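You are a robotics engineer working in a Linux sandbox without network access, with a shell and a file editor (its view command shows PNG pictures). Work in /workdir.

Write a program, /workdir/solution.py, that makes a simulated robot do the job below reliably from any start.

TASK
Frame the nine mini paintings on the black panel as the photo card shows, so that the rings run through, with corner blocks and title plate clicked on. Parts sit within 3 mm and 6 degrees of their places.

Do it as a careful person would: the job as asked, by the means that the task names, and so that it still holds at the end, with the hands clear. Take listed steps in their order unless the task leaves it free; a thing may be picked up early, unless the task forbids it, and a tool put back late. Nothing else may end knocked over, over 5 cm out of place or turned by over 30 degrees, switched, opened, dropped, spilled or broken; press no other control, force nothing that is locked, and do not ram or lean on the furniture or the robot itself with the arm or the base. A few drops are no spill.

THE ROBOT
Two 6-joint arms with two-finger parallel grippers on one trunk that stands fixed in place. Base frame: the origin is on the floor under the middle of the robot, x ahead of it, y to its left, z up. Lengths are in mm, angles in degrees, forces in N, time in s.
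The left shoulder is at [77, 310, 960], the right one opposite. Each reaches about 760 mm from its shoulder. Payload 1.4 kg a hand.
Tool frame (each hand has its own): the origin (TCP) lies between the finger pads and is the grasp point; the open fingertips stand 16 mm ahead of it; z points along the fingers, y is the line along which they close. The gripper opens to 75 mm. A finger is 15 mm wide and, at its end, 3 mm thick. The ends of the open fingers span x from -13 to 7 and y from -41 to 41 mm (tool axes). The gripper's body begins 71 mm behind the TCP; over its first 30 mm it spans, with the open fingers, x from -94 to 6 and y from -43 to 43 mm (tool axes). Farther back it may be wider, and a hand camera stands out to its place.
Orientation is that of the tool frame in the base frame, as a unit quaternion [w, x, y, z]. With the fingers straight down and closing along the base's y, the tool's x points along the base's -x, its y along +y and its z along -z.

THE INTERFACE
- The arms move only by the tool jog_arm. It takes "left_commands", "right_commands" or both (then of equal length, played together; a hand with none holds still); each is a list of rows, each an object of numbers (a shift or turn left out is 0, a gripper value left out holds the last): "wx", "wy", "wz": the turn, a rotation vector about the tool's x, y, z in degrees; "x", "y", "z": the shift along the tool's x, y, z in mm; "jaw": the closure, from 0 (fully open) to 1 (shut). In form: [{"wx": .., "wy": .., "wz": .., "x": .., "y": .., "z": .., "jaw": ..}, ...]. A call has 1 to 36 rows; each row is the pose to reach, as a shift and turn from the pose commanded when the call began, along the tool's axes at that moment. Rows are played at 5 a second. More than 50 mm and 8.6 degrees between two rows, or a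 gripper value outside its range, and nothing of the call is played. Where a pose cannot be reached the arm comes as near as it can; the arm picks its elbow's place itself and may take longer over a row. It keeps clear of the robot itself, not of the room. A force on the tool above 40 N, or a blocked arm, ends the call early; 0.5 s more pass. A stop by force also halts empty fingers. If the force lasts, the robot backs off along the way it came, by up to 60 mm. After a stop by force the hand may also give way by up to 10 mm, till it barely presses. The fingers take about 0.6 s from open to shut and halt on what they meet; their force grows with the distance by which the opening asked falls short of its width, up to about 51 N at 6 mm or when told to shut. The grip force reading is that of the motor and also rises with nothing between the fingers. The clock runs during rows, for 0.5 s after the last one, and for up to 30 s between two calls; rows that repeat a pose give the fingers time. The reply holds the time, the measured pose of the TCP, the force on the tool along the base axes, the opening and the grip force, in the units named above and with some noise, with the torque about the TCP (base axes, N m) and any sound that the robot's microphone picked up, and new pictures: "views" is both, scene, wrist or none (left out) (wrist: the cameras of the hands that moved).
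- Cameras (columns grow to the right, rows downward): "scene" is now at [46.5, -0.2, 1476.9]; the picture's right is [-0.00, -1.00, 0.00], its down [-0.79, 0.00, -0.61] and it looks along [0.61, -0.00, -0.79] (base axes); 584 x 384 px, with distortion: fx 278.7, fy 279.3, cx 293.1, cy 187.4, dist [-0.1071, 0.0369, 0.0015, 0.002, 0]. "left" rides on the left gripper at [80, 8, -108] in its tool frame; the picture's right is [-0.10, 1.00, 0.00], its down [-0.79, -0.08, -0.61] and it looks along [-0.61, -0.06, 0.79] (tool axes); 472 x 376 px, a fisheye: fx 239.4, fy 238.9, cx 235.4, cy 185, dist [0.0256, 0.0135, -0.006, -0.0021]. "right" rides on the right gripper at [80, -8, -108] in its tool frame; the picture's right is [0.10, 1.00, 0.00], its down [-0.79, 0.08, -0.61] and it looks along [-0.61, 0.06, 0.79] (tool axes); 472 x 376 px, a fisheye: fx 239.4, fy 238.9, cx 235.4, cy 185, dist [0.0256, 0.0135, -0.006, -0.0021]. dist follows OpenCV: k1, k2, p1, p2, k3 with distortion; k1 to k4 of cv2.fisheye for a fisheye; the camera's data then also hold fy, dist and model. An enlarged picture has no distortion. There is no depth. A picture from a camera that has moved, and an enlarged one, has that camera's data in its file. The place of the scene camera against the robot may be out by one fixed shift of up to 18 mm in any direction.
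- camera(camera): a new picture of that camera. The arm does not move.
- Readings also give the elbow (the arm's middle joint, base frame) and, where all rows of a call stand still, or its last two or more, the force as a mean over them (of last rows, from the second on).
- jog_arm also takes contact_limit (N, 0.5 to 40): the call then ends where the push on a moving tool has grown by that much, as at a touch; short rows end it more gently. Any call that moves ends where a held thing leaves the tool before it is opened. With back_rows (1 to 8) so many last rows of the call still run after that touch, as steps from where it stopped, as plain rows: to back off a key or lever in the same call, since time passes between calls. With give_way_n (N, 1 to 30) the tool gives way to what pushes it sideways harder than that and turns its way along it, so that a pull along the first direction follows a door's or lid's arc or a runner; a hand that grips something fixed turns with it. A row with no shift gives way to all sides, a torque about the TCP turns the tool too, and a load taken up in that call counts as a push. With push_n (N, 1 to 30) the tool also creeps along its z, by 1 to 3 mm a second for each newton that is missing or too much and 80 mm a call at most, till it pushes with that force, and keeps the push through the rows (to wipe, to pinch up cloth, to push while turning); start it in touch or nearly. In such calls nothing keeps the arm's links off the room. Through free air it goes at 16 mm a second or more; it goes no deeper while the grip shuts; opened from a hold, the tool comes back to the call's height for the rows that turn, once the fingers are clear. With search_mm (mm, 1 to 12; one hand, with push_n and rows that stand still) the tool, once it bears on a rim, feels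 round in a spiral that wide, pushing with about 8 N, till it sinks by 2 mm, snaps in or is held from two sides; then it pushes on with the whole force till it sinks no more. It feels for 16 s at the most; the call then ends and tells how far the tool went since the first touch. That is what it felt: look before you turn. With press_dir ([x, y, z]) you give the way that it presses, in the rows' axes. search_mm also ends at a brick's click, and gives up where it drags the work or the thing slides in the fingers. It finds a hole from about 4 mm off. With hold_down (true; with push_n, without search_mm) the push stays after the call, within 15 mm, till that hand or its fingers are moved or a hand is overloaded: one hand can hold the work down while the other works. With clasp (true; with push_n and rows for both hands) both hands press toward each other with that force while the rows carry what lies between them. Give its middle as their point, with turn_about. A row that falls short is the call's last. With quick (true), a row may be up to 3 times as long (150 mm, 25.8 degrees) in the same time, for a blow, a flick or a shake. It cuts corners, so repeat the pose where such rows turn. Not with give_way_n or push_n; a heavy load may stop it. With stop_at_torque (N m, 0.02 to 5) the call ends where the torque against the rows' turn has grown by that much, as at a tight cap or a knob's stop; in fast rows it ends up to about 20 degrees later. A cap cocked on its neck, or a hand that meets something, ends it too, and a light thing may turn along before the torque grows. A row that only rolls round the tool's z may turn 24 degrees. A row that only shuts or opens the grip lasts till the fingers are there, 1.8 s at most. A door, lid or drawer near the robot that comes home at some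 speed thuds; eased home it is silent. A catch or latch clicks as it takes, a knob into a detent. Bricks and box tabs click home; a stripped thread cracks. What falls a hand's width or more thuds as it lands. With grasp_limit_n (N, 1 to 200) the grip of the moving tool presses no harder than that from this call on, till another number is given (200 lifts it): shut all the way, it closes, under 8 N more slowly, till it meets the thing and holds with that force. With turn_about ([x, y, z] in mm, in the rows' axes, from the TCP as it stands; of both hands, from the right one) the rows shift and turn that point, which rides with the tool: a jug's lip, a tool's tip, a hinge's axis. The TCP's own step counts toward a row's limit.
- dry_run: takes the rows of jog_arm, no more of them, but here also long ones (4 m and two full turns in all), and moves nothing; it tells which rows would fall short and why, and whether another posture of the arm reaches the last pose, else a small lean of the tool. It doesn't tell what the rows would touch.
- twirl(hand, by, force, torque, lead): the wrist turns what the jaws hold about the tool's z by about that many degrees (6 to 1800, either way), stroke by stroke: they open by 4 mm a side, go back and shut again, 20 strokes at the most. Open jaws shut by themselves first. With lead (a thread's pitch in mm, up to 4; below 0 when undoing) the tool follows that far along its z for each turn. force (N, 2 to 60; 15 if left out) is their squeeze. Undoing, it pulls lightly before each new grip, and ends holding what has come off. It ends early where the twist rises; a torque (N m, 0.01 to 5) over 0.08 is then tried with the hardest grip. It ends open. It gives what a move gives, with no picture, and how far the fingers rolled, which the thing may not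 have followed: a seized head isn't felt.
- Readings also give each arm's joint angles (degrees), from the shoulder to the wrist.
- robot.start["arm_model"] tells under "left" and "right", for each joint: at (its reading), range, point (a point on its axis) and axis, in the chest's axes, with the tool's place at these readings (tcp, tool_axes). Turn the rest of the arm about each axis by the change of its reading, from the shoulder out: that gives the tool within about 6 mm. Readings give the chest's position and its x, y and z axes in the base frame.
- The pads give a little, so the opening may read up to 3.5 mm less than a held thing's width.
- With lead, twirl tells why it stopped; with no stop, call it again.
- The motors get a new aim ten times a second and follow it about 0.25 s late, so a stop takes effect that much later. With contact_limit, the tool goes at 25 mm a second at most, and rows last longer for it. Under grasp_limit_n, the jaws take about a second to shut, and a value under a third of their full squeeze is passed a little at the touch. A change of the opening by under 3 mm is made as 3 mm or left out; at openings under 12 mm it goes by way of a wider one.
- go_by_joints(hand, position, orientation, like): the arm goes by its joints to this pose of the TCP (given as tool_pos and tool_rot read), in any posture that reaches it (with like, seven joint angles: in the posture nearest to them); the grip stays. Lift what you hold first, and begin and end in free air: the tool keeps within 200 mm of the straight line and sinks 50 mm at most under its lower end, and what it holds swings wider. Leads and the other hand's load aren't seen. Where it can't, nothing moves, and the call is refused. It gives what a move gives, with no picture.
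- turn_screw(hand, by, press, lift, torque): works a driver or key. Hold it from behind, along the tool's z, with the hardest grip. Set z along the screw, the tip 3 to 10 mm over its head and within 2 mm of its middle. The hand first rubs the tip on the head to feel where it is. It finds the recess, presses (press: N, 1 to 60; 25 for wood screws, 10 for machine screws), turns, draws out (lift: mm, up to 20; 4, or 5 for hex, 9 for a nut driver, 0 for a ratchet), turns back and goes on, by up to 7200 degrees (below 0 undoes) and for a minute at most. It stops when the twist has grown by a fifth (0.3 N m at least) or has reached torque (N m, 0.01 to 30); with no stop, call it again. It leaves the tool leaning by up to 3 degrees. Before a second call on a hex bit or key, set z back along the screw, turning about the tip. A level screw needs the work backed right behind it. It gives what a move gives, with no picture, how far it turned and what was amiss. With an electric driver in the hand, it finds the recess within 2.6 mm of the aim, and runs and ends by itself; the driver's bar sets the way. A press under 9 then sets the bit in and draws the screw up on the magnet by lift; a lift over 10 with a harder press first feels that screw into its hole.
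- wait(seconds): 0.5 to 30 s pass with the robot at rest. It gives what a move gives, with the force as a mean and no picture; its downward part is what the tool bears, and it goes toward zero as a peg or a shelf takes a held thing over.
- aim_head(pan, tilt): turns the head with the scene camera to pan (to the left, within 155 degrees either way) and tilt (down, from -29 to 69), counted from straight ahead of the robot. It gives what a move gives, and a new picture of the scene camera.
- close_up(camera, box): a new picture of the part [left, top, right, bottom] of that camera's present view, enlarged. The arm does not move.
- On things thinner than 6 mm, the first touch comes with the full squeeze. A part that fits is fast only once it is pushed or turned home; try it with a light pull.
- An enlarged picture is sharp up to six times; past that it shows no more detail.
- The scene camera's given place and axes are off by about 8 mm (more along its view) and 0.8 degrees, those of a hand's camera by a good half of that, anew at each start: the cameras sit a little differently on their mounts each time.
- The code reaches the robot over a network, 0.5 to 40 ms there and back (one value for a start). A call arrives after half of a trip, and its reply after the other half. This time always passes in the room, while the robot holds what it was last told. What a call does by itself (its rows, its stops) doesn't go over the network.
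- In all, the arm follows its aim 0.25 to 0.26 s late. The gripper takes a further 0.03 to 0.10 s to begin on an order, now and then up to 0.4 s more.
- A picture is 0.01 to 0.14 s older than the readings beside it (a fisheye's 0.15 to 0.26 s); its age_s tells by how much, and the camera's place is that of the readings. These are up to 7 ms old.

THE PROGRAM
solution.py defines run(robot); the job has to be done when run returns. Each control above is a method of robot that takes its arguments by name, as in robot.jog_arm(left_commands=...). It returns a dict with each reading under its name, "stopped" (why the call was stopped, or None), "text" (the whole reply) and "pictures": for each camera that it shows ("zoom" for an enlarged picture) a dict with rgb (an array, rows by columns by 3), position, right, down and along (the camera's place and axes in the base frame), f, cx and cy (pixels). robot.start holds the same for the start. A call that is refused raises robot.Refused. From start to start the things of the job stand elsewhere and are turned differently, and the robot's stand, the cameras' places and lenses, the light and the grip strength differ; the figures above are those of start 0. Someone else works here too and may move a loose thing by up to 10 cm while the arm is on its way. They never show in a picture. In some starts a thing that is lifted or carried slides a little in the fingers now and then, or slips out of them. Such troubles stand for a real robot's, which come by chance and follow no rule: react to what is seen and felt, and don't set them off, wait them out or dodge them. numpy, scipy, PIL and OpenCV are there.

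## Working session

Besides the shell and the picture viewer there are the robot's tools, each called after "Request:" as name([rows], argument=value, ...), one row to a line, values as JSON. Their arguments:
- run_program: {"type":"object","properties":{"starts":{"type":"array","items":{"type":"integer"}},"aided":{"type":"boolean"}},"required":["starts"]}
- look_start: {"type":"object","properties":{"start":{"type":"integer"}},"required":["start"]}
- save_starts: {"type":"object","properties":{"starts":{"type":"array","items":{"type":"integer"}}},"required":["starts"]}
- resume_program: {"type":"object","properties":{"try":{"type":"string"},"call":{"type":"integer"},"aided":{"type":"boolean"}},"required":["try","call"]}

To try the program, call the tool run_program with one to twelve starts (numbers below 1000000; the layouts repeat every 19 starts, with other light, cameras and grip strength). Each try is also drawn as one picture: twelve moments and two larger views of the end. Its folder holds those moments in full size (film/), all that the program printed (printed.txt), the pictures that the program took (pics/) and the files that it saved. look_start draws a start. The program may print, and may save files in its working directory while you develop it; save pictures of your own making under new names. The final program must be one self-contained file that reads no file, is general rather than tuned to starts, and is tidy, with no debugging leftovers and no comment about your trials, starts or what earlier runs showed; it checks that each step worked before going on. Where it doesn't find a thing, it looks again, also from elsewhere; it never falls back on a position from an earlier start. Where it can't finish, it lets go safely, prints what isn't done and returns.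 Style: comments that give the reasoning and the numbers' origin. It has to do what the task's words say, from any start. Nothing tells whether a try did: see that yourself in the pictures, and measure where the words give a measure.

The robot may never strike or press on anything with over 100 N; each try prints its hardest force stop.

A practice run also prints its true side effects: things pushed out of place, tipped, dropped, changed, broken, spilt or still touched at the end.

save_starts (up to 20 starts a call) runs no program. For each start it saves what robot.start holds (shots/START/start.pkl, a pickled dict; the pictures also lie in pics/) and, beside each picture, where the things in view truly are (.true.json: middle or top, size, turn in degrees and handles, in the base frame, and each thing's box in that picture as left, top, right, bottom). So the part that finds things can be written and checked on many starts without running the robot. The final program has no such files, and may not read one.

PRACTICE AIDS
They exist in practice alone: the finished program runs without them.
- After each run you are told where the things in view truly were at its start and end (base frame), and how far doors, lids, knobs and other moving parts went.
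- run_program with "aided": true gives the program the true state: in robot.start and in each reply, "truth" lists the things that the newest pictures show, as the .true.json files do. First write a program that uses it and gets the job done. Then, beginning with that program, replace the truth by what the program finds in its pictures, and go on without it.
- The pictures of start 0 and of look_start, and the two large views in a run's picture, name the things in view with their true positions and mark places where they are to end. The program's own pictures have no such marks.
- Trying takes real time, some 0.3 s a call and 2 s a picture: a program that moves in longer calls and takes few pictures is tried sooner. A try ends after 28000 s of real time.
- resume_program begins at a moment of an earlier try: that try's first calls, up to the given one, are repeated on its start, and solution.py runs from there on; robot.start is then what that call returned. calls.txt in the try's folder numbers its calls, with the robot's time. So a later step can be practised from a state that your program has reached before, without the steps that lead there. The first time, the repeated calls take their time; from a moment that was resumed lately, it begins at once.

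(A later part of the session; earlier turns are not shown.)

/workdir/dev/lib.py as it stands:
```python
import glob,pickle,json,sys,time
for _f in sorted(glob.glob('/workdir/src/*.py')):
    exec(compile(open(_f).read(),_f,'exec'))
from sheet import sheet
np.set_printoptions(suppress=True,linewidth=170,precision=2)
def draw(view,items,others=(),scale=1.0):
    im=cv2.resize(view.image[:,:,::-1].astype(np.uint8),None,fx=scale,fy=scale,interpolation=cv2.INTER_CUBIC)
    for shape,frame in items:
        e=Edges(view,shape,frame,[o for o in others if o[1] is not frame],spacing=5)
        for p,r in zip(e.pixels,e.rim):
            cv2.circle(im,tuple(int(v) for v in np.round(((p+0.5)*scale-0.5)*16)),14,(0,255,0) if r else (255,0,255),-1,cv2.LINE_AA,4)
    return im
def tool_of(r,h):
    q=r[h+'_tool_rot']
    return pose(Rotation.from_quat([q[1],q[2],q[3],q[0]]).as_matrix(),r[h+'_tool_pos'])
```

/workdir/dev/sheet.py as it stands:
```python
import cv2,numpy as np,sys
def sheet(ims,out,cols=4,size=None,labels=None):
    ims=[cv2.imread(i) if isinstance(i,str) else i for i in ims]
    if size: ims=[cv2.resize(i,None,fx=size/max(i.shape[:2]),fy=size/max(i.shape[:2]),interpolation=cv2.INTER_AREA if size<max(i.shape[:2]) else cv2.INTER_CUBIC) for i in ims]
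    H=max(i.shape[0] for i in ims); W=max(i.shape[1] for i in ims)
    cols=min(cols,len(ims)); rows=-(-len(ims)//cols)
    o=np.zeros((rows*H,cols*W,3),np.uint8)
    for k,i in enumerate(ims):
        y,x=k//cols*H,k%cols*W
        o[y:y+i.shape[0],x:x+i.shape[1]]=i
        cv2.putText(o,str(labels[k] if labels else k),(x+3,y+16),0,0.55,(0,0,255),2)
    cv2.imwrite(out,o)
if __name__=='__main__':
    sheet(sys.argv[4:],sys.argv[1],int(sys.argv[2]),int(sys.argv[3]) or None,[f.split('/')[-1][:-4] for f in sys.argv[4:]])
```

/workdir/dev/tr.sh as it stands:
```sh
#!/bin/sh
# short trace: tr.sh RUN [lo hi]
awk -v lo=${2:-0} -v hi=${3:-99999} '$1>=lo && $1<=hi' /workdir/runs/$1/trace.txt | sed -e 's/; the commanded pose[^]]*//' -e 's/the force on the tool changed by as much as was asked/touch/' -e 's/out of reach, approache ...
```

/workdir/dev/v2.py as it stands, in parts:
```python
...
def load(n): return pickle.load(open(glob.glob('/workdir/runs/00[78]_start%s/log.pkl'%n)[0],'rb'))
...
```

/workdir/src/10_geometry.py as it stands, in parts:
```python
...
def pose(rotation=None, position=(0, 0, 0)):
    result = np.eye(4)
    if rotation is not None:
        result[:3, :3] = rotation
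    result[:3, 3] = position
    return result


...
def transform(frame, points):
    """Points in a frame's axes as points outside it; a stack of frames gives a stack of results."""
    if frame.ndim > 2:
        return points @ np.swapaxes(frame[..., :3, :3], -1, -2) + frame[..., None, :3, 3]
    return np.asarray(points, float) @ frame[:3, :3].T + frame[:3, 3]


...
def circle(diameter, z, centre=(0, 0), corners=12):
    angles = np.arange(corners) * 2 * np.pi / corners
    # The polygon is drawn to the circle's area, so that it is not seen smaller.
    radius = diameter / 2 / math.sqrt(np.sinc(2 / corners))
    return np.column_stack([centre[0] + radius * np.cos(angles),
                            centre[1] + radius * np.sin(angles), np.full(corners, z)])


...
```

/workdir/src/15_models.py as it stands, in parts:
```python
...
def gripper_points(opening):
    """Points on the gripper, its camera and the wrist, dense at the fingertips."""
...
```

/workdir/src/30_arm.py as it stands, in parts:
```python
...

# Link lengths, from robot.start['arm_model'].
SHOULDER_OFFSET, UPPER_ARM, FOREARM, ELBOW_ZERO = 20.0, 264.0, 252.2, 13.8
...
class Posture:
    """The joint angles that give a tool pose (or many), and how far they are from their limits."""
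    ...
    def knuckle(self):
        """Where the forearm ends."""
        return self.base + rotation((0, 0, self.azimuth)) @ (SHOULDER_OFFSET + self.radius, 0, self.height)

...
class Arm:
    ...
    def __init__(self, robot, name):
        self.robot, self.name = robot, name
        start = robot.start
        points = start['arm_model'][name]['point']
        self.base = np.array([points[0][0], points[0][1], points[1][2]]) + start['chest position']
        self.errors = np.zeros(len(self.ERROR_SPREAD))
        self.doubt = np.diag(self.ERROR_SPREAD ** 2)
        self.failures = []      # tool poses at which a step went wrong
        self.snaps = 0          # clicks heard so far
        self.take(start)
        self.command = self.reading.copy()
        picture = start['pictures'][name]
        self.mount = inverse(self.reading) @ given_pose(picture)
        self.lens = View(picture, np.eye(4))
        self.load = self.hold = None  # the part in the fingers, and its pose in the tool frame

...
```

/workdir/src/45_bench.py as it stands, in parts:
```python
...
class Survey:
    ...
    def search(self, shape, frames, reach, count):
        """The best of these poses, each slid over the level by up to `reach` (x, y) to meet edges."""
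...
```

Request:
resume_program(try="013_start38", call=238, aided=true)

```text
start 38: the program ran to its end; ended at 289 s after 10 calls; force stops 0; side effects: np rail is still touched; np corner is still touched; picture: runs/014_start38/film.png
truly, at the start (base frame, mm): backing panel middle [564.0, -52.0, 754.0], turned -93.0 degrees; mini painting middle [498.0, 155.0, 757.0], turned 92.0 degrees; mini painting middle [605.0, 151.0, 757.0], turned 171.0 degrees; mini painting middle [364.0, 80.0, 748.0], turned 19.0 degrees; mini painting middle [399.0, 412.0, 753.0], turned 79.0 degrees; mini painting middle [628.0, 452.0, 748.0], turned -38.0 degrees; mini painting middle [329.0, 413.0, 753.0], turned 95.0 degrees; mini painting middle [345.0, 180.0, 757.0], turned -164.0 degrees; mini painting middle [513.0, 349.0, 757.0], turned 178.0 degrees; mini painting middle [533.0, 270.0, 757.0], turned 5.0 degrees; frame rail middle [547.0, -236.0, 762.0], turned 1.0 degrees; frame rail middle [547.0, -286.0, 762.0], turned 1.0 degrees; frame rail middle [487.0, -338.0, 762.0], turned 174.0 degrees; frame rail middle [548.0, -386.0, 762.0], turned 1.0 degrees; corner block middle [671.0, -551.0, 757.0], turned 65.0 degrees; corner block middle [341.0, -368.0, 755.0], turned 91.0 degrees
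truly, at the end (base frame, mm): backing panel middle [428.0, -55.0, 754.0], turned -93.0 degrees; mini painting middle [498.0, 155.0, 757.0], turned 92.0 degrees; mini painting middle [605.0, 151.0, 757.0], turned 171.0 degrees; mini painting middle [367.0, 260.0, 757.0], turned 0.0 degrees; mini painting middle [447.0, 8.0, 768.0], turned -93.0 degrees; mini painting middle [628.0, 452.0, 748.0], turned -38.0 degrees; mini painting middle [329.0, 413.0, 753.0], turned 95.0 degrees; mini painting middle [383.0, 12.0, 768.0], turned -92.0 degrees; mini painting middle [379.0, -52.0, 768.0], turned -92.0 degrees; mini painting middle [533.0, 270.0, 757.0], turned 5.0 degrees; frame rail middle [547.0, -236.0, 762.0], turned 1.0 degrees; frame rail middle [547.0, -286.0, 762.0], turned 1.0 degrees; frame rail middle [333.0, -50.0, 765.0], turned -92.0 degrees; frame rail middle [439.0, -166.0, 765.0], turned -3.0 degrees; corner block middle [671.0, -551.0, 757.0], turned 65.0 degrees; corner block middle [341.0, -368.0, 755.0], turned 91.0 degrees
start [('backin', [428.0, -55.0, 754.0], -93.0, 0), ('frame ', [547.0, -236.0, 762.0], 1.0, 0), ('frame ', [547.0, -286.0, 762.0], 1.0, 0), ('frame ', [333.0, -51.0, 765.0], -92.0, 0), ('frame ', [439.0, -166.0, 765.0], -3.0, 0), ('corner', [671.0, -551.0, 757.0], 65.0, 0), ('corner', [341.0, -368.0, 755.0], 91.0, 81)]
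8 [326.6, -167.0, 792.1] [-1.6, -1.2, 9.0] [-0.07, -0.17, 0.02] None None
8 [('backin', [428.0, -55.0, 754.0], -93.0, 0), ('frame ', [547.0, -236.0, 762.0], 1.0, 0), ('frame ', [547.0, -286.0, 762.0], 1.0, 0), ('frame ', [333.0, -51.0, 765.0], -92.0, 0), ('frame ', [439.0, -166.0, 765.0], -3.0, 0), ('corner', [671.0, -551.0, 757.0], 65.0, 0), ('corner', [341.0, -368.0, 755.0], 91.0, 81)]
12 [326.4, -166.8, 791.6] [-2.8, -2.7, 15.6] [-0.06, -0.29, 0.0] None None
12 [('backin', [428.0, -55.0, 754.0], -93.0, 0), ('frame ', [547.0, -236.0, 762.0], 1.0, 0), ('frame ', [547.0, -286.0, 762.0], 1.0, 0), ('frame ', [333.0, -51.0, 765.0], -92.0, 0), ('frame ', [439.0, -166.0, 765.0], -3.0, 0), ('corner', [671.0, -551.0, 757.0], 65.0, 0), ('corner', [341.0, -368.0, 755.0], 91.0, 81)]
16 [326.6, -167.2, 791.5] [-3.2, -1.9, 16.4] [-0.11, -0.33, -0.04] None None
16 [('backin', [428.0, -55.0, 754.0], -93.0, 0), ('frame ', [547.0, -236.0, 762.0], 1.0, 0), ('frame ', [547.0, -286.0, 762.0], 1.0, 0), ('frame ', [333.0, -51.0, 765.0], -92.0, 0), ('frame ', [439.0, -166.0, 765.0], -3.0, 0), ('corner', [671.0, -551.0, 757.0], 65.0, 0), ('corner', [341.0, -368.0, 755.0], 91.0, 81)]
20 [326.5, -167.2, 791.3] [-3.4, -2.2, 20.6] [-0.07, -0.38, -0.03] None None
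20 [('backin', [428.0, -55.0, 754.0], -93.0, 0), ('frame ', [547.0, -236.0, 762.0], 1.0, 0), ('frame ', [547.0, -286.0, 762.0], 1.0, 0), ('frame ', [333.0, -50.0, 765.0], -92.0, 0), ('frame ', [439.0, -166.0, 765.0], -3.0, 0), ('corner', [671.0, -551.0, 757.0], 65.0, 0), ('corner', [341.0, -368.0, 755.0], 91.0, 81)]
```

```bash
cd /workdir/dev && cat > a3.py <<'E'
from lib import *
L=pickle.load(open('../runs/%s/log.pkl'%sys.argv[1],'rb'))['log']; h=sys.argv[2]
for i in range(int(sys.argv[3]),int(sys.argv[4])+1):
    e=L[i-1]; r=e['reply']
    if e['name']=='jog_arm' and h+'_commands' in e['args']:
        T=tool_of(r,h); print(i,len(e['args'][h+'_commands']),{k:v for k,v in e['args'].items() if 'commands' not in k and k!='press_dir'},T[:3,3],'F',r[h+'_wrist_force'],'M',r[h+'_moment'],r[h+'_grip_width'],'stop' if r['stopped'] else '',r.get('heard') or '')
E
python3 a3.py 013_start38 right 228 375 | grep "contact\|push\|snap"
```

```text
235 3 {'contact_limit': 8} [ 326.6 -166.5  792.7] F [0.4, 0.2, 3.7] M [-0.01, -0.03, 0.02] 33.2 stop 
236 1 {'contact_limit': 8} [ 326.8 -167.   792. ] F [-1.0, -0.5, 8.9] M [-0.02, -0.14, -0.02] 33.2  
239 2 {'push_n': 6, 'search_mm': 4} [ 328.2 -167.8  792.7] F [-0.2, 0.0, 8.3] M [0.0, 0.01, 0.04] 33.2  
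255 3 {'contact_limit': 8} [ 326.8 -166.9  792.7] F [1.5, 0.6, 2.5] M [0.02, -0.03, -0.01] 33.2 stop 
256 1 {'contact_limit': 8} [ 327.1 -167.5  792.7] F [-0.5, -0.4, 3.9] M [-0.01, -0.07, 0.0] 33.2 stop 
259 2 {'push_n': 6, 'search_mm': 4} [ 327.8 -168.1  792.4] F [-2.1, -0.4, 6.6] M [0.01, -0.12, 0.07] 33.2  
269 3 {'contact_limit': 8} [ 327.6 -167.   792.7] F [-0.3, 0.0, 2.2] M [-0.02, -0.04, 0.01] 33.2 stop 
270 1 {'contact_limit': 8} [ 327.6 -167.2  792.6] F [-1.2, 0.2, 3.9] M [-0.03, -0.09, 0.0] 33.2 stop 
273 2 {'push_n': 6, 'search_mm': 4} [ 328.7 -168.3  792.8] F [-1.1, 0.6, 8.7] M [-0.02, -0.12, -0.01] 33.2  
300 3 {'contact_limit': 8} [ 329.2 -162.6  793.1] F [0.0, 0.0, 3.1] M [0.03, 0.09, -0.03] 33.2 stop 
301 1 {'contact_limit': 8} [ 328.9 -163.1  793. ] F [-1.0, -0.7, 1.1] M [-0.01, 0.01, 0.01] 33.2 stop 
304 2 {'push_n': 6, 'search_mm': 4} [ 328.7 -164.1  791.2] F [-0.9, -0.5, 7.1] M [0.19, 0.06, 0.03] 33.2  
317 3 {'contact_limit': 8} [ 329.5 -163.7  792.7] F [0.4, 0.5, 3.9] M [0.08, 0.02, 0.0] 33.2 stop 
318 1 {'contact_limit': 8} [ 329.6 -163.6  792.7] F [0.3, 0.3, 5.0] M [0.1, 0.01, -0.01] 33.2 stop 
321 2 {'push_n': 6, 'search_mm': 4} [ 328.7 -162.9  791.8] F [-1.5, -1.2, 7.7] M [0.19, -0.02, 0.01] 33.2  
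340 3 {'contact_limit': 8} [ 329.7 -163.5  792.8] F [0.3, 0.1, 3.1] M [0.02, 0.04, -0.04] 33.2 stop 
341 1 {'contact_limit': 8} [ 329.6 -163.3  792.8] F [0.8, -0.3, 3.5] M [0.03, 0.01, -0.03] 33.2 stop 
344 2 {'push_n': 6, 'search_mm': 4} [ 330.3 -163.3  792.1] F [-1.3, -0.7, 6.4] M [0.12, 0.05, -0.04] 33.2  
368 3 {'contact_limit': 8} [ 326.5 -166.5  792.6] F [-0.9, -1.2, 3.1] M [-0.02, -0.05, 0.01] 33.2  
```

```bash
cd /workdir && cat > dev/a4.py <<'E'
import sys,re
# for each seating: the estimate before lowering and after it
for run in sys.argv[1:]:
    L=open('/workdir/runs/%s/trace.txt'%run).read().split('\n'); step=None; prev=None; low=None
    for l in L:
        if ' STEP ' in l: step=re.sub(r'\[.*?\]','',l[11:]).split(' real')[0]; step=' '.join(step.split()[1:]); prev=None
        elif 'lower short' in l: low=l.split()[4] if prev else None
        elif '   seat [' in l:
            v=[float(x) for x in re.search(r'\[(.*?)\]',l).group(1).split()]
            if low: print(l.split()[0].rjust(4),step[:50].ljust(50),'before',prev[:2],'after',v[:3],'short',low); low=None
            prev=v
E
python3 dev/a4.py 013_start38 013_start40 | sed 's/cost [0-9.]* //' | grep -v corner
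```

```text
  98 painting 8 left lean 0 seat 7             before [0.4, 0.8] after [-0.2, -0.8, 1.7] short 2.5
 125 painting 7 left lean 0 seat 6             before [0.3, -0.7] after [-0.6, -0.1, 1.8] short 2.1
 158 painting 4 left lean 5 seat 3             before [0.9, 0.6] after [-0.1, 0.4, 2.0] short 2.7
 183 rail right lean 0 seat 2                  before [0.8, -0.7] after [0.4, -0.1, 1.3] short 2.4
 207 rail right lean 5 seat 3                  before [-0.6, -0.5] after [0.3, -0.2, -0.4] short 0.4
 407 painting 9 left lean 15 seat 8            before [-0.8, -0.1] after [-0.3, 0.0, 1.1] short 2.1
 438 rail right lean 15 seat 1                 before [0.4, 0.0] after [0.3, 0.2, 0.3] short 2.1
 469 painting 6 left lean 25 seat 5            before [-0.6, 0.4] after [0.1, 0.3, 0.7] short 1.5
 493 painting 1 left lean -10 seat 0           before [0.4, 0.4] after [0.0, 0.2, 1.6] short 2.0
 527 painting 5 left lean 30 seat 4            before [0.6, -1.0] after [3.0, 0.6, 8.3] short 9.4
 547 painting 5 left lean 30 seat 4            before [-0.3, -0.8] after [-0.1, 0.6, 1.4] short 1.8
 581 rail right lean 25 seat 0                 before [-0.5, 1.5] after [1.3, -0.0, 1.3] short 1.4
 792 painting 3 right lean 30 seat 2           before [-0.3, -0.1] after [0.1, 0.3, 0.8] short 2.0
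 844 painting 2 left lean 30 seat 1            before [-0.2, 0.1] after [0.5, -0.5, 0.8] short 2.2
 899 title plate right lean 0 seat 0           before [0.1, 0.8] after [-0.1, 0.1, 0.1] short 1.6
  51 painting 7 left lean 0 seat 6             before [-0.0, 0.0] after [0.0, -0.4, 1.6] short 2.3
  85 title plate left lean 0 seat 0            before [0.5, -0.1] after [0.1, 0.3, 0.7] short 1.5
 116 rail left lean 5 seat 1                   before [0.3, 0.3] after [0.1, 0.0, 0.4] short 1.8
 175 painting 6 left lean 0 seat 5             before [-0.2, -0.2] after [-0.6, 0.5, 1.2] short 2.2
 208 painting 9 left lean 0 seat 8             before [-0.4, -0.2] after [-0.4, 0.5, 1.3] short 1.9
 232 painting 2 left lean 0 seat 1             before [0.8, 0.5] after [-0.0, -0.2, 1.0] short 1.7
 259 painting 1 left lean 0 seat 0             before [0.5, 0.3] after [-0.1, 0.1, 1.3] short 1.9
 289 rail right lean 0 seat 2                  before [0.5, 0.9] after [-0.5, -0.3, -0.2] short 1.5
 489 rail right lean 0 seat 3                  before [-0.2, 0.1] after [0.9, -0.3, -0.6] short 0.5
 547 painting 5 left lean 0 seat 4             before [-0.4, 0.3] after [-0.6, -0.1, 0.6] short 0.9
 629 rail right lean 25 seat 0                 before [1.7, -0.7] after [1.6, 0.5, 1.5] short 1.1
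 717 painting 8 left lean 30 seat 7            before [-0.6, -0.5] after [-0.2, 0.0, 0.9] short 1.8
 772 painting 3 left lean 10 seat 2            before [-1.1, -0.1] after [-0.3, -0.3, 2.0] short 2.9
 817 painting 4 left lean 0 seat 3             before [-0.2, 0.1] after [-0.7, 0.1, 1.7] short 2.3
```

```bash
cd /workdir && W=130 dev/tr.sh 013_start38 728 741; echo; W=130 dev/tr.sh 013_start38 965 1000 | grep -v "loc panel"; echo; W=130 dev/tr.sh 013_start38 1017 1030;  cd dev; python3 a3.py 013_start38 right 990 999;  python3 a3.py 013_start38 right 1024 1029; ls ../runs/013_start38/ov | awk -F_ '$1>=984 && $1<=1060' | tr '\n' ' '
```

```text
 728 940 load s0.79 n64/2 [-0.4 -0. 0. 0. -0.3 -0. ] w 33.1
 728 940 loc panel s0.86 n143/4 arm [-1.3 5. -0.5 0.2 -0. -0.7] thing [ 0.6 -1.8 0. 0. 0. 0.4]
 728 940 seat [-0.5 -0.7 13.7 0.2 1. -1.7] zmax 13.9
 731 942 load s0.77 n64/2 [-0. 0. -0. 0. 0. 0.] w 33.1
 731 942 loc panel s0.85 n151/1 arm [-0.2 0.3 -0.3 -0.1 -0. -0.1] thing [ 0.1 -0.1 0. 0. 0. 0.1]
 731 942 seat [-0.5 -0.6 13.9 -0.5 0.2 -0.7] zmax 14.0
 732 943 lower short 5.3 F [0.2 3.7 3.5]
 734 944 load s0.78 n64/2 [-0. 0. -0. 0. 0. -0.] w 33.1
 734 944 loc panel s0.86 n149/1 arm [-0.1 0.3 0.4 -0. -0. -0. ] thing [ 0. -0.2 -0. -0. -0. 0. ]
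 734 944 seat [-0.4 -1.8 12.2 -1.1 0.1 -0.4] zmax 12.4
 735 961 ! ['the right tool went since the first touch: [0.9, 0.3, -1.0]']
 737 962 load s0.76 n64/2 [-0. 0. -0. 0. 0. 0.] w 33.1
 737 962 loc panel s0.81 n134/1 arm [ 0.2 0.2 1.6 -0. 0.1 0. ] thing [-0.1 -0.1 -0. -0. -0. 0. ]
 737 962 seat [-1. -5.2 11.9 -5.3 1.5 -0.9] zmax 13.1
 738 963 TROUBLE the corner block does not go onto its seat
 740 969 ! ['heard: thud, thud', 'stopped in row 23 (right hand): the held thing left the tool]
 740 969 TROUBLE stopped in row 23 (right hand): the held thing left the tool
 741 969 ! ['heard: thud']

 965 1247 PRESS corner block True
 965 1247 STEP corner block [ 671.7 -549.7 762.8] right cost 10.1 lean 45 seat None [ 365. -580. 762.8]
 969 1258 loc corn s0.88 n156/1 arm [-0.9 -0.1 0.6 0.2 -0.4 -0. ] thing [ 2.6 -0.6 -0. -0.1 0.2 0.3]
 972 1260 loc corn s0.84 n170/1 arm [-0. 0.3 0.2 0. -0.1 -0. ] thing [ 0.3 -1. -0. -0. 0.1 0. ]
 973 1262 lower short -0.1 F [-3.6 1.2 0.7]
 974 1264 shut 34 33.2
 977 1266 load s0.78 n218/6 [-1.1 -0. -0.4 0. -0.2 -0.1] w 33.2
 980 1271 load s0.84 n220/2 [ 0. -0. 0. -0. 0. -0.] w 33.2
 981 1273 ! ["stopped in row 5 (right hand): touch]
 982 1274 ! ["stopped in row 2 (right hand): touch]
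 982 1274 lower short 6.3 F [0.4 0.5 0.6]
 984 1277 STEP corner block [ 365. -580. 762.8] right cost 0.7 lean 0 seat 0 [111. 111. 0.]
 987 1282 loc corn s0.90 n166/1 arm [-0. -0.4 0.1 0.3 -0.5 0. ] thing [ 0.2 1. -0. -0.2 0.2 0.2]
 990 1284 loc corn s0.89 n170/1 arm [-0.4 -0.3 0.4 0.1 -0.1 0. ] thing [ 1.2 1. -0.1 -0.1 0.1 0.2]
 993 1286 loc corn s0.88 n173/1 arm [-0. -0. -0.2 0.1 -0. 0. ] thing [ 0. -0. 0.1 -0.1 0. -0. ]
 994 1287 lower short 0.4 F [ 0.1 0. -0.3]
 995 1290 shut 34 33.2
 998 1292 load s0.88 n177/1 [ 0.7 0.2 -0.2 -0.2 0.6 -0.1] w 33.2
 999 1296 ! ['stopped in row 17 (right hand): the held thing left the tool]
 999 1296 TROUBLE stopped in row 17 (right hand): the held thing left the tool

1017 1312 survey 17 panel [446.1 -66.7 774.4] -92.6 edge [297.4 -53.2 762.8]
1017 1312 home pa8:0.79/0.3/0.6 pa5:0.81/0.5/0.3 pa2:0.74/0.9/0.9 pa1:0.76/0.9/0.2 pa3:0.95/0.3/0.1 pa7:0.73/0.3/0.1 pa0:0.73/0.7/
1017 1312 STEP corner block [ 496.9 -285.8 771.8] right cost 0.7 lean 0 seat 0 [111. 111. 0.]
1020 1319 loc corn s0.89 n142/1 arm [-0. -0.3 2.2 0.3 -0.7 -0. ] thing [ 0.7 0.2 -0. -0. 0.1 -0.2]
1023 1321 loc corn s0.89 n173/1 arm [ 0.1 -0.1 -0.2 -0. 0.3 0. ] thing [-0.1 0.1 0. -0. -0.1 -0. ]
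1024 1323 lower short 1.2 F [-1.4 -0.4 0.1]
1025 1324 shut 34 33.2
1028 1327 load s0.88 n175/1 [ 0.1 0.1 -0.2 -0.1 -0.1 -0. ] w 33.2
1029 1329 ! ['stopped in row 5 (right hand): the held thing left the tool]
1029 1329 TROUBLE stopped in row 5 (right hand): the held thing left the tool
991 1 {} [ 365.3 -574.1  795.9] F [0.9, -0.7, -1.2] M [0.04, -0.04, -0.01] 58.3  
994 5 {'contact_limit': 8} [ 367.2 -574.2  779.6] F [0.1, 0.0, -0.3] M [0.0, -0.01, 0.02] 58.3  
995 3 {'grasp_limit_n': 30} [ 367.6 -574.7  779.3] F [1.8, 0.0, 1.3] M [-0.02, -0.02, -0.02] 33.2  
996 3 {} [ 367.8 -574.6  795.2] F [0.0, -0.9, -0.9] M [-0.02, -0.02, 0.02] 33.2  
999 20 {} [ 528.3 -236.7  842.8] F [3.2, -0.7, 0.2] M [-0.01, 0.05, -0.03] 0.0 stop 
1024 5 {'contact_limit': 8} [ 497.5 -285.2  787.9] F [-1.4, -0.4, 0.1] M [0.02, -0.01, 0.01] 58.1  
1025 3 {'grasp_limit_n': 30} [ 497.8 -285.4  786.9] F [-0.8, -0.3, 0.4] M [-0.01, -0.01, 0.02] 33.2  
1026 3 {} [ 497.4 -286.   803.3] F [0.3, -1.0, -0.1] M [0.0, 0.0, 0.0] 33.2  
1029 21 {} [ 496.3 -280.8  842.2] F [0.2, -0.7, 0.7] M [0.01, 0.03, -0.02] 0.0 stop 
0987_corn.jpg 0990_corn.jpg 0993_corn.jpg 0998_holdcorn.jpg 1007_survey.jpg 1010_corn.jpg 1017_survey.jpg 1020_corn.jpg 1023_corn.jpg 1028_holdcorn.jpg 1037_survey.jpg 1040_corn.jpg 1043_corn.jpg 1048_holdcorn.jpg 1051_holdcorn.jpg 1058_corn.jpg 
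```

```bash
cd /workdir && cat > dev/a5.py <<'E'
import sys,re
for run in sys.argv[1:]:
    step=''
    for l in open('/workdir/runs/%s/trace.txt'%run):
        if ' STEP ' in l: step=' '.join(re.sub(r'\[.*?\]','',l[11:]).split(' real')[0].split()[1:])
        if '  load ' in l:
            v=[float(x) for x in re.search(r'\[(.*?)\]',l).group(1).split()]
            if max(map(abs,v[:3]))>1.6 or max(map(abs,v[3:]))>2: print(run[-2:],' '.join(l.split()),'|',step[:40])
E
python3 dev/a5.py 013_start38 013_start40
```

```text
38 92 122 load s0.85 n95/2 [-0.1 -0. 2.6 -0. -1.5 0. ] w 49.6 | painting 8 left cost 1.2 lean 0 seat 7
38 116 148 load s0.87 n101/2 [ 0.3 0.2 2.1 -0. -0.7 0. ] w 49.6 | painting 7 left cost 1.2 lean 0 seat 6
38 146 181 load s0.72 n86/2 [ 1.9 -0.6 -1.3 -0. -3.4 -0. ] w 49.6 | painting 4 left cost 1.3 lean 5 seat 3
38 149 183 load s0.97 n84/7 [-1.9 0.5 5.6 0. 2.1 0.1] w 49.6 | painting 4 left cost 1.3 lean 5 seat 3
38 177 216 load s0.94 n69/2 [ 0.9 -0.1 2.7 -0. 3. -0.1] w 19.4 | rail right cost 1.4 lean 0 seat 2
38 198 238 load s0.84 n78/6 [-4.3 -0. -0. 0. 1.4 -0. ] w 19.4 | rail right cost 1.5 lean 5 seat 3
38 358 477 load s0.63 n97/7 [ 0.1 -0.2 2. 0.1 -1.2 -0.1] w 33.2 | corner block right cost 4.3 lean 20 seat
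38 426 557 load s0.88 n72/2 [ 1.9 -0. 2.4 0. 3.1 0. ] w 19.6 | rail right cost 2.4 lean 15 seat 1
38 484 619 load s0.82 n174/1 [ 1.2 0. -1.7 -0.1 1.6 -0. ] w 49.6 | painting 1 left cost 4.4 lean -10 seat 0
38 511 656 load s0.92 n76/2 [ 1.8 -0. 2.6 -0. 0.7 0. ] w 49.2 | painting 5 left cost 5.5 lean 30 seat 4
38 530 686 load s0.81 n53/2 [-0.2 -0. -0.4 -0.1 3.2 0. ] w 49.2 | painting 5 left cost 5.5 lean 30 seat 4
38 547 698 load s0.83 n44/2 [ 0.1 0. -0.5 -0. 2.7 0. ] w 49.2 | painting 5 left cost 5.5 lean 30 seat 4
38 605 760 load s0.94 n96/6 [ 1.5 0.1 1.3 -0. 5.8 0.1] w 33.4 | corner block right cost 5.0 lean -40 sea
38 1090 1418 load s0.80 n74/2 [-1.6 -0.2 3. 0.1 1.9 -0.1] w 33.4 | corner block right cost 6.7 lean -25 sea
40 223 252 load s0.80 n164/6 [-2.3 0.1 -0.2 -0.1 0. 0.3] w 49.6 | painting 2 left cost 1.2 lean 0 seat 1
40 314 362 load s0.76 n87/7 [-6.5 0.3 2.2 -0. -4.4 0. ] w 33.4 | corner block right cost 0.7 lean -10 sea
40 317 364 load s0.70 n93/7 [ 1.1 0.1 -2.4 0. -0.3 -0. ] w 33.4 | corner block right cost 0.7 lean -10 sea
40 323 367 load s0.63 n97/7 [ 1.8 0.2 -3.3 0. -0.1 0. ] w 33.4 | corner block right cost 0.7 lean -10 sea
40 327 371 load s0.73 n99/7 [-0.7 -0.4 -4.7 -0. -5.4 -0. ] w 33.4 | corner block right cost 0.7 lean -10 sea
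40 388 469 load s0.69 n107/7 [-3. -0.5 5.7 -0. -0. -0.1] w 33.2 | corner block right cost 2.7 lean -10 sea
40 466 565 load s0.75 n171/7 [ 6.1 -0. 4.4 -0.1 9.9 0. ] w 33.2 | corner block right cost 4.1 lean -10 sea
40 699 834 load s0.82 n165/6 [-1.9 0.1 -1.5 -0.1 0.2 0.3] w 49.6 | painting 8 left cost 5.6 lean 30 seat 7
```

```bash
cd /workdir && W=130 dev/tr.sh 013_start38 585 640 | grep -v "loc panel\|load s.*\[ *-*0\. .*0\. *\] w" ; cd runs/013_start38/ov; python3 ../../../dev/sheet.py /tmp/s.png 3 480 $(ls 059*corn* 0602* 0617* | head -6)
```

```text
 585 740 SITS rail True s0.84 n87/3 0.84[ 0.3 0.6 0. 0.2 -0.6 0. ] 0.79[ 0.3 0.1 2.6 1.3 -0.1 0. ] 0.46[ 0.2 0.2 10.9 -0.4 -0. 0. 
 585 740 STEP corner block [ 358.3 -367. 775.5] right cost 5.0 lean -40 seat 0 [111. 111. 0.]
 588 745 loc corn s0.80 n157/16 arm [-1.2 1.5 -0.1 0.1 0.2 0. ] thing [ 1. -3.2 -9.4 -0.6 14.5 0.3]
 591 747 loc corn s0.90 n118/3 arm [ 0.3 0.3 0.2 0. -0.1 0. ] thing [-0.6 -0.9 -9.9 -0.8 19.2 -1. ]
 594 749 loc corn s0.83 n167/4 arm [-0.3 -0.2 -0. -0. 0.1 -0. ] thing [ 1. 1.1 -9. -0.5 15.1 1.2]
 597 751 loc corn s0.90 n117/3 arm [ 0.2 0.3 0.2 0. -0.1 0. ] thing [ -0.8 -1.4 -10. -0.9 19.4 -1.1]
 600 753 loc corn s0.82 n166/4 arm [-0.2 -0.2 -0.1 -0. 0.1 -0. ] thing [ 0.7 1. -9. -0.5 15.1 0.8]
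 601 756 lower short 0.0 F [0.1 0. 1.5]
 602 758 shut 34 33.4
 605 760 load s0.94 n96/6 [ 1.5 0.1 1.3 -0. 5.8 0.1] w 33.4
 608 766 seat [-4.8 6.8 46.8 0.7 0.1 0.1] zmax 46.9
 611 768 seat [-4. 4.1 14.9 0.5 0.1 0.2] zmax 15.0
 614 770 seat [-0.6 0.8 13.2 0. -0.1 -0.2] zmax 13.2
 615 772 lower short 3.2 F [-1.7 -1.2 2.8]
 617 773 seat [-1.1 0.7 10.4 -0.5 -0. -0.3] zmax 10.5
 618 790 ! ['the right tool went since the first touch: [-2.6, -0.2, -2.4]']
 620 791 seat [-0.1 -2. 8.3 -4.9 1.4 0.3] zmax 9.4
 624 794 load s0.93 n56/2 [ 0.1 -0.1 -0.4 0.1 -0.2 -0.1] w 33.2
 624 794 seat [ 0.2 5.2 10.4 2.2 -1. 1.8] zmax 11.0
 627 796 seat [-0. 4.3 11. 1.1 -0.2 0.1] zmax 11.2
 630 798 seat [-1.5 2.8 13.4 0.6 0.1 -0.1] zmax 13.6
 633 800 seat [-0.4 2.7 13.4 0.6 -0.2 -0.1] zmax 13.5
 636 802 seat [-0.7 1.3 14.3 0.1 0. -0.1] zmax 14.3
 637 804 lower short 3.0 F [ 1.8 -1.6 2.5]
 639 805 seat [-1.6 0.4 10.4 -0.5 0.2 -0.2] zmax 10.5
 640 822 ! ['the right tool went since the first touch: [-2.4, -2.9, -2.4]']ls: cannot access '0602*': No such file or directory
```

View /tmp/s.png

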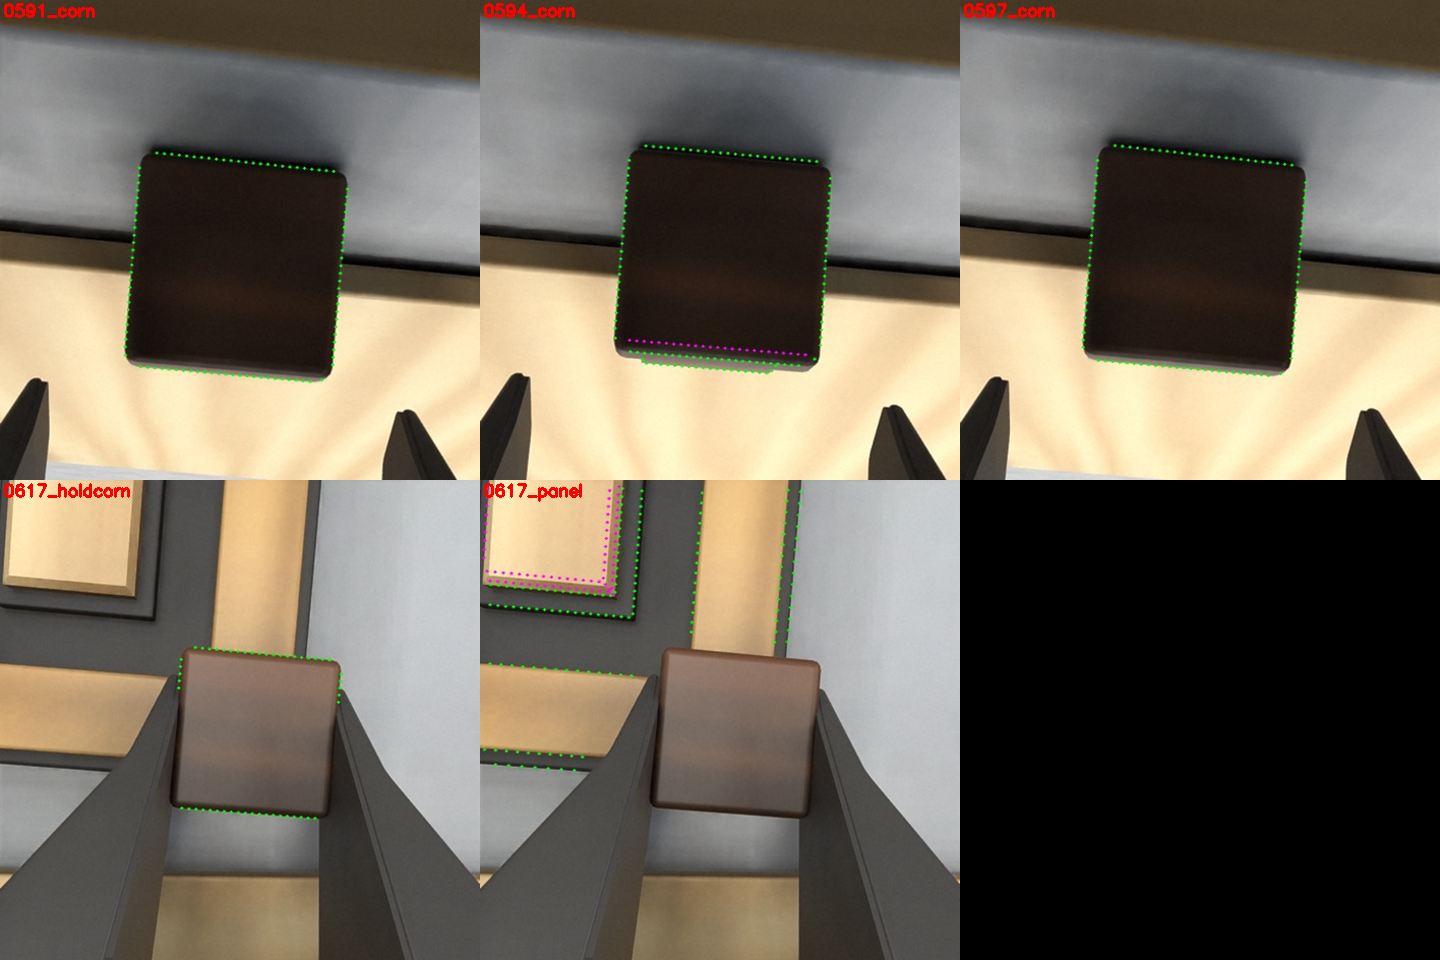

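```bash
cd /workdir/dev && cat p1.py | head -30; cat > ../solution.py <<'E'
import numpy as np, pickle, itertools, math
from scipy.spatial.transform import Rotation as R
def run(robot):
    s=robot.start; w,x,y,z=s['right_tool_rot']; R0=R.from_quat([x,y,z,w]); p0=np.array(s['right_tool_pos'])
    out=[]; rng=np.random.default_rng(0)
    for i in range(420):
        p=np.array([rng.uniform(190,400),rng.uniform(-200,260),rng.uniform(760,860)])
        az=math.degrees(math.atan2(p[1]+310,p[0]-77))
        Rt=R.from_euler('z',az+rng.uniform(-110,110),degrees=True)*R.from_euler('y',180-rng.uniform(-30,30),degrees=True)
        d=R0.inv().apply(p-p0); v=np.degrees((R0.inv()*Rt).as_rotvec())
        r=robot.dry_run(right_commands=[dict(x=float(d[0]),y=float(d[1]),z=float(d[2]),wx=float(v[0]),wy=float(v[1]),wz=float(v[2]))])
        out.append((p,Rt.as_matrix(),r['text']))
        if i<3: print(r['text'][:600])
    pickle.dump(out,open('dry.pkl','wb'))
E
```

```text
from lib import *
BN=pickle.load(open('/workdir/dev/benches.pkl','rb')); K={k.name:k for k in KINDS}
class A:
    def __init__(s,n,y): s.name=n; s.base=np.array([60,y,960.]); s.errors=np.zeros(19); s.failures=[]
arms=[A('L',300),A('R',-300)]
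def bench(n):
    W,panel,edge,boards,stand,level,parts=BN[n]; B=Bench.__new__(Bench)
    B.panel=W@panel; B.edge=W@edge; B.boards=[W@b for b in boards]; B.stand=(Shape(block(312,312,-40,4,(0,152))),W@stand); B.level=740.
    B.parts=[Part(K[k],W@F,c) for k,F,c in parts]
    ys=np.r_[np.vstack([transform(f,s.corners) for s,f in B.fixtures()])[:,1],[p.pose[1,3] for p in B.parts]]; B.span=[ys.min(),ys.max()]
    return B
def do(B,s):
    p=s.part
    if s.push:
        T=p.pose@s.grasp.frame; a=apart(p.pose,s.rest)[1]
        p.pose=B.terrain(p).rest(p.kind,s.rest); return 'NUDGE(%s %s c%.0f l%d at %s by %s press %d turn %d)'%(p,s.arm.name,s.cost,angle_between(T[:3,2],-Z_AXIS),T[:3,3].round(),s.push[0][:2].round(),s.push[1],a)
    o='%s%s %s%.0f%s'%(p.kind.name[:2],'' if p.cell is None else p.cell,s.arm.name,s.cost,'' if s.seat is not None else '>(%.0f,%.0f,t%.0f)'%(*s.goal[:2,3],angle_between(s.goal[:3,2],Z_AXIS)))
    if s.seat is None: p.pose=s.rest
    else: p.pose=B.panel@s.goal; p.seat=s.seat
    return o
if __name__=='__main__':
  for n in map(int,sys.argv[1:] or range(19)):
    B=bench(n); o=[]; t0=time.time(); st,sw=B.station()
    while st is not None:
        bl=[p for p in B.loose() if not B.on_panel(p) and sw.distance(transform(p.pose,p.kind.skin)).min()<2]
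        if not bl: o.append('PULL%s'%(st[:2,3].round(),)); B.move_panel(st); break
        s=Planner(B,arms,[(sw,np.eye(4))]).next_step(bl,True)
        if s is None: o.append('BLOCKED %s'%[str(p) for p in bl]); break
        o.append(do(B,s))
    while B.loose() and len(o)<45:
```

Request:
run_program(starts=[40])

```text
start 40: the program ran to its end; ended at 1 s after 420 calls; force stops 0; side effects: none; picture: runs/015_start40/film.png
truly, at the start (base frame, mm): backing panel middle [522.0, 78.0, 754.0], turned -90.0 degrees; mini painting middle [559.0, 379.0, 757.0], turned 102.0 degrees; mini painting middle [555.0, 299.0, 757.0], turned -18.0 degrees; mini painting middle [706.0, 329.0, 748.0], turned 68.0 degrees; mini painting middle [683.0, 487.0, 748.0], turned 139.0 degrees; mini painting middle [318.0, 541.0, 754.0], turned -93.0 degrees; mini painting middle [317.0, 319.0, 757.0], turned 22.0 degrees; mini painting middle [328.0, 214.0, 748.0], turned -82.0 degrees; mini painting middle [555.0, 598.0, 748.0], turned -106.0 degrees; mini painting middle [388.0, 406.0, 757.0], turned 23.0 degrees; frame rail middle [635.0, -119.0, 760.0], turned 172.0 degrees; frame rail middle [316.0, -118.0, 762.0], turned -72.0 degrees; frame rail middle [486.0, -207.0, 762.0], turned -1.0 degrees; frame rail middle [485.0, -257.0, 762.0], turned -1.0 degrees; corner block middle [398.0, -333.0, 766.0], turned -23.0 degrees; corner block middle [595.0, -444.0, 757.0], turned 18.0 degrees
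truly, at the end (base frame, mm): backing panel middle [522.0, 78.0, 754.0], turned -90.0 degrees; mini painting middle [559.0, 379.0, 757.0], turned 102.0 degrees; mini painting middle [555.0, 299.0, 757.0], turned -18.0 degrees; mini painting middle [706.0, 329.0, 748.0], turned 68.0 degrees; mini painting middle [683.0, 487.0, 748.0], turned 139.0 degrees; mini painting middle [318.0, 541.0, 754.0], turned -93.0 degrees; mini painting middle [317.0, 319.0, 757.0], turned 22.0 degrees; mini painting middle [328.0, 214.0, 748.0], turned -82.0 degrees; mini painting middle [555.0, 598.0, 748.0], turned -106.0 degrees; mini painting middle [388.0, 406.0, 757.0], turned 23.0 degrees; frame rail middle [635.0, -119.0, 760.0], turned 172.0 degrees; frame rail middle [316.0, -118.0, 762.0], turned -72.0 degrees; frame rail middle [486.0, -207.0, 762.0], turned -1.0 degrees; frame rail middle [485.0, -257.0, 762.0], turned -1.0 degrees; corner block middle [398.0, -333.0, 766.0], turned -23.0 degrees; corner block middle [595.0, -444.0, 757.0], turned 18.0 degrees
every row is in reach
every row is in reach
every row is in reach
```

```bash
cd /workdir/dev && cat > b1.py <<'E'
from lib import *
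import collections,re
D=pickle.load(open('../runs/015_start40/dry.pkl','rb')); S=pickle.load(open('../shots/2/start.pkl','rb'))
pt=S['arm_model']['right']['point']; base=np.array([pt[0][0],pt[0][1],pt[1][2]])+S['chest position']; print(base)
print(collections.Counter(re.sub(r'[-\d.]+','#',t)[:150] for _,_,t in D).most_common(8))
X=[];Y=[]
for p,Rm,t in D:
    P=Posture(base,pose(Rm,p))
    if P.room<0: continue
    X.append([*p,P.azimuth,P.radius,P.pitch,P.yaw,P.roll,P.height,np.degrees(P.lift),*P.knuckle()[:2],*P.wrist[:2],P.room]); Y.append('body' in t if 'every row' not in t else 0)
    if 'every row' not in t and 'body' not in t: Y[-1]=2
X=np.array(X);Y=np.array(Y,int); print(np.bincount(Y))
import matplotlib; matplotlib.use('Agg'); import matplotlib.pyplot as plt
f,a=plt.subplots(1,3,figsize=(15,5))
for ax,(i,j) in zip(a,((3,4),(10,11),(3,9))): ax.scatter(X[:,i],X[:,j],c=np.array(['g','r','b'])[Y],s=12); ax.grid()
plt.tight_layout(); plt.savefig('/tmp/s.png',dpi=90)
E
python3 b1.py
```

```text
[  60.  -299.9  960. ]
[('every row is in reach', 235), ('right hand would fall short: row # (row #: the arm would meet the other arm; short by # mm and # degrees; no clear posture reaches the last pose from ', 98), ("right hand would fall short: row # (row #: the arm would meet the robot's body; short by # mm and # degrees; no clear posture reaches the last pose fr", 44), ('right hand would fall short: row # (row #: joint # at its end (# is at the shoulder); short by # mm and # degrees; no clear posture reaches the last p', 30), ('right hand would fall short: row # (row #: the arm would meet the other arm; short by # mm and # degrees; another posture of the arm reaches the last ', 11), ("right hand would fall short: row # (row #: the arm can't take that pose from this posture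; short by # mm and # degrees; no clear posture reaches the l", 1), ("right hand would fall short: row # (row #: the arm would meet the robot's body; short by # mm and # degrees; another posture of the arm reaches the la", 1)]
[234  45  40]Traceback (most recent call last):
  File "/workdir/dev/b1.py", line 13, in <module>
    import matplotlib; matplotlib.use('Agg'); import matplotlib.pyplot as plt
    ^^^^^^^^^^^^^^^^^
ModuleNotFoundError: No module named 'matplotlib'
```

```bash
cd /workdir/dev && python3 - <<'E'
s=open('b1.py').read()
s=s[:s.index('import matplotlib')]+'''
def sc(i,j):
    im=np.full((480,480,3),255,np.uint8); lo=X[:,[i,j]].min(0); hi=X[:,[i,j]].max(0)
    for x,y in zip(X,Y):
        q=(x[[i,j]]-lo)/(hi-lo)*440+20; cv2.circle(im,(int(q[0]),480-int(q[1])),3,[(0,160,0),(0,0,255),(200,200,200)][y],-1)
    cv2.putText(im,'%d: %.0f..%.0f  %d: %.0f..%.0f'%(i,lo[0],hi[0],j,lo[1],hi[1]),(5,14),0,.5,0); return im
cv2.imwrite('/tmp/s.png',np.hstack([sc(3,4),sc(10,11),sc(12,13)]))
'''
open('b1.py','w').write(s)
E
python3 b1.py | tail -1
```

```text
[234  45  40]
```

View /tmp/s.png

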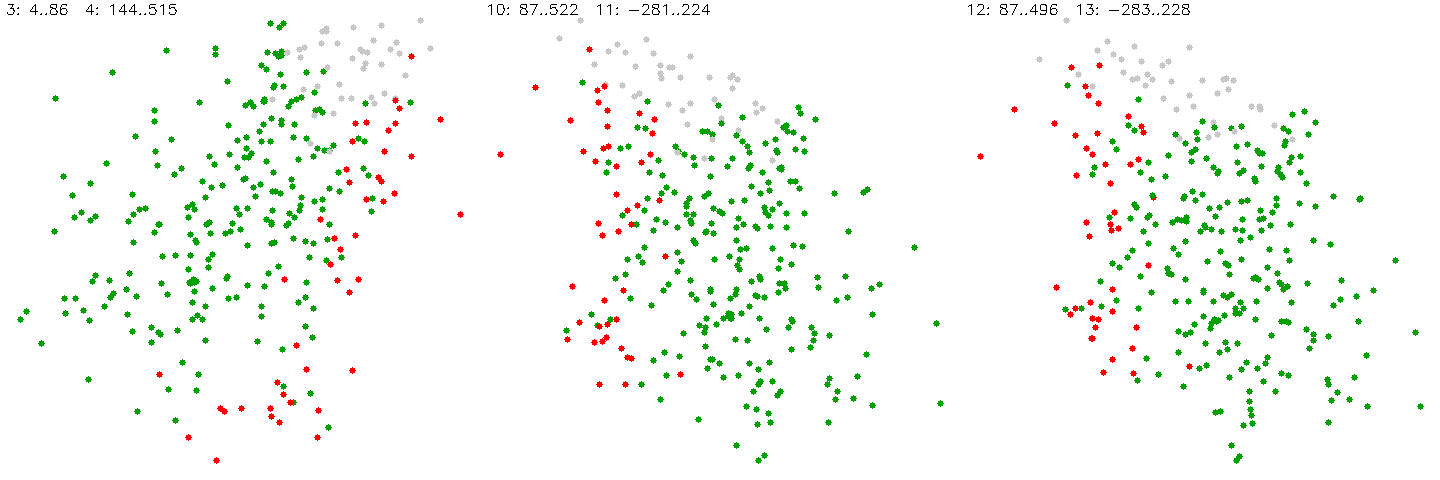

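```bash
cd /workdir/dev && python3 - <<'E'
s=open('b1.py').read()
s=s.replace("P.room]);","P.room,*(lambda q:q[q[:,0].argmin()])(transform(pose(Rm,p),gripper_points(75)))]);").replace("sc(3,4),sc(10,11),sc(12,13)","sc(15,16),sc(15,17),sc(15,3)")
s+='''
m=Y==1; print(np.sort(X[m,15]).round()); print(np.sort(X[Y==0,15])[:30].round())
'''
open('b1.py','w').write(s)
E
python3 b1.py | tail -5; cat > b2.py <<'E'
from lib import *
L=pickle.load(open('../runs/013_start40/log.pkl','rb'))['log']
for i in (325,332,335,386,389):
    r=L[i-1]['reply']; T=tool_of(r,'right'); q=transform(T,gripper_points(34)); P=Posture(np.array([60,-300,960.]),T); print(T[:3,3],q[q[:,0].argmin()],P.azimuth,P.radius,P.roll,P.yaw,P.knuckle(),r['right_elbow'])
E
python3 b2.py
```

```text
[('every row is in reach', 235), ('right hand would fall short: row # (row #: the arm would meet the other arm; short by # mm and # degrees; no clear posture reaches the last pose from ', 98), ("right hand would fall short: row # (row #: the arm would meet the robot's body; short by # mm and # degrees; no clear posture reaches the last pose fr", 44), ('right hand would fall short: row # (row #: joint # at its end (# is at the shoulder); short by # mm and # degrees; no clear posture reaches the last p', 30), ('right hand would fall short: row # (row #: the arm would meet the other arm; short by # mm and # degrees; another posture of the arm reaches the last ', 11), ("right hand would fall short: row # (row #: the arm can't take that pose from this posture; short by # mm and # degrees; no clear posture reaches the l", 1), ("right hand would fall short: row # (row #: the arm would meet the robot's body; short by # mm and # degrees; another posture of the arm reaches the la", 1)]
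[234  45  40]
[ 12.  45.  46.  47.  56.  59.  66.  67.  67.  68.  68.  82.  83.  89.  91.  93.  94.  97.  99. 101. 103. 103. 104. 106. 107. 107. 108. 112. 115. 115. 116. 119. 119.
 121. 122. 123. 125. 126. 127. 129. 137. 141. 149. 151. 158.]
[ 50.  51.  73.  79.  84.  85.  87.  90.  96.  96.  98.  99. 105. 108. 109. 109. 117. 119. 120. 123. 129. 129. 129. 131. 135. 137. 137. 138. 138. 140.]
[275.3 215.6 807.4] [ 120.79  193.44 1017.42] 75.70874901254119 485.86923116812443 -107.31904006513537 -13.957672675027142 [ 184.87  190.21 1027.68] [123.9, -49.9, 1074.1]
[275.6 216.8 807.3] [ 119.53  199.69 1016.64] 75.90713049400613 490.6693315233843 -105.80730788684448 -14.562492682292845 [ 184.35  195.3  1027.33] [124.1, -46.0, 1065.8]
[275.2 216.7 807.4] [ 117.84  198.69 1015.7 ] 76.02683898916787 489.26783653653564 -105.74838137464988 -14.861371201377986 [ 182.97  194.2  1026.78] [123.2, -46.9, 1067.9]
[274.1 217.6 836.6] [  98.23  195.84 1029.14] 77.52097272085165 482.6799344383423 -106.09224386816699 -20.06257987014335 [ 168.62  190.8  1046.55] [115.2, -51.8, 1083.0]
[274.5 216.7 834.7] [  98.2   196.11 1026.97] 77.50763470795187 482.8474563507718 -105.96550592966672 -20.23771512337379 [ 168.77  190.94 1044.55] [115.1, -52.9, 1083.0]
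```

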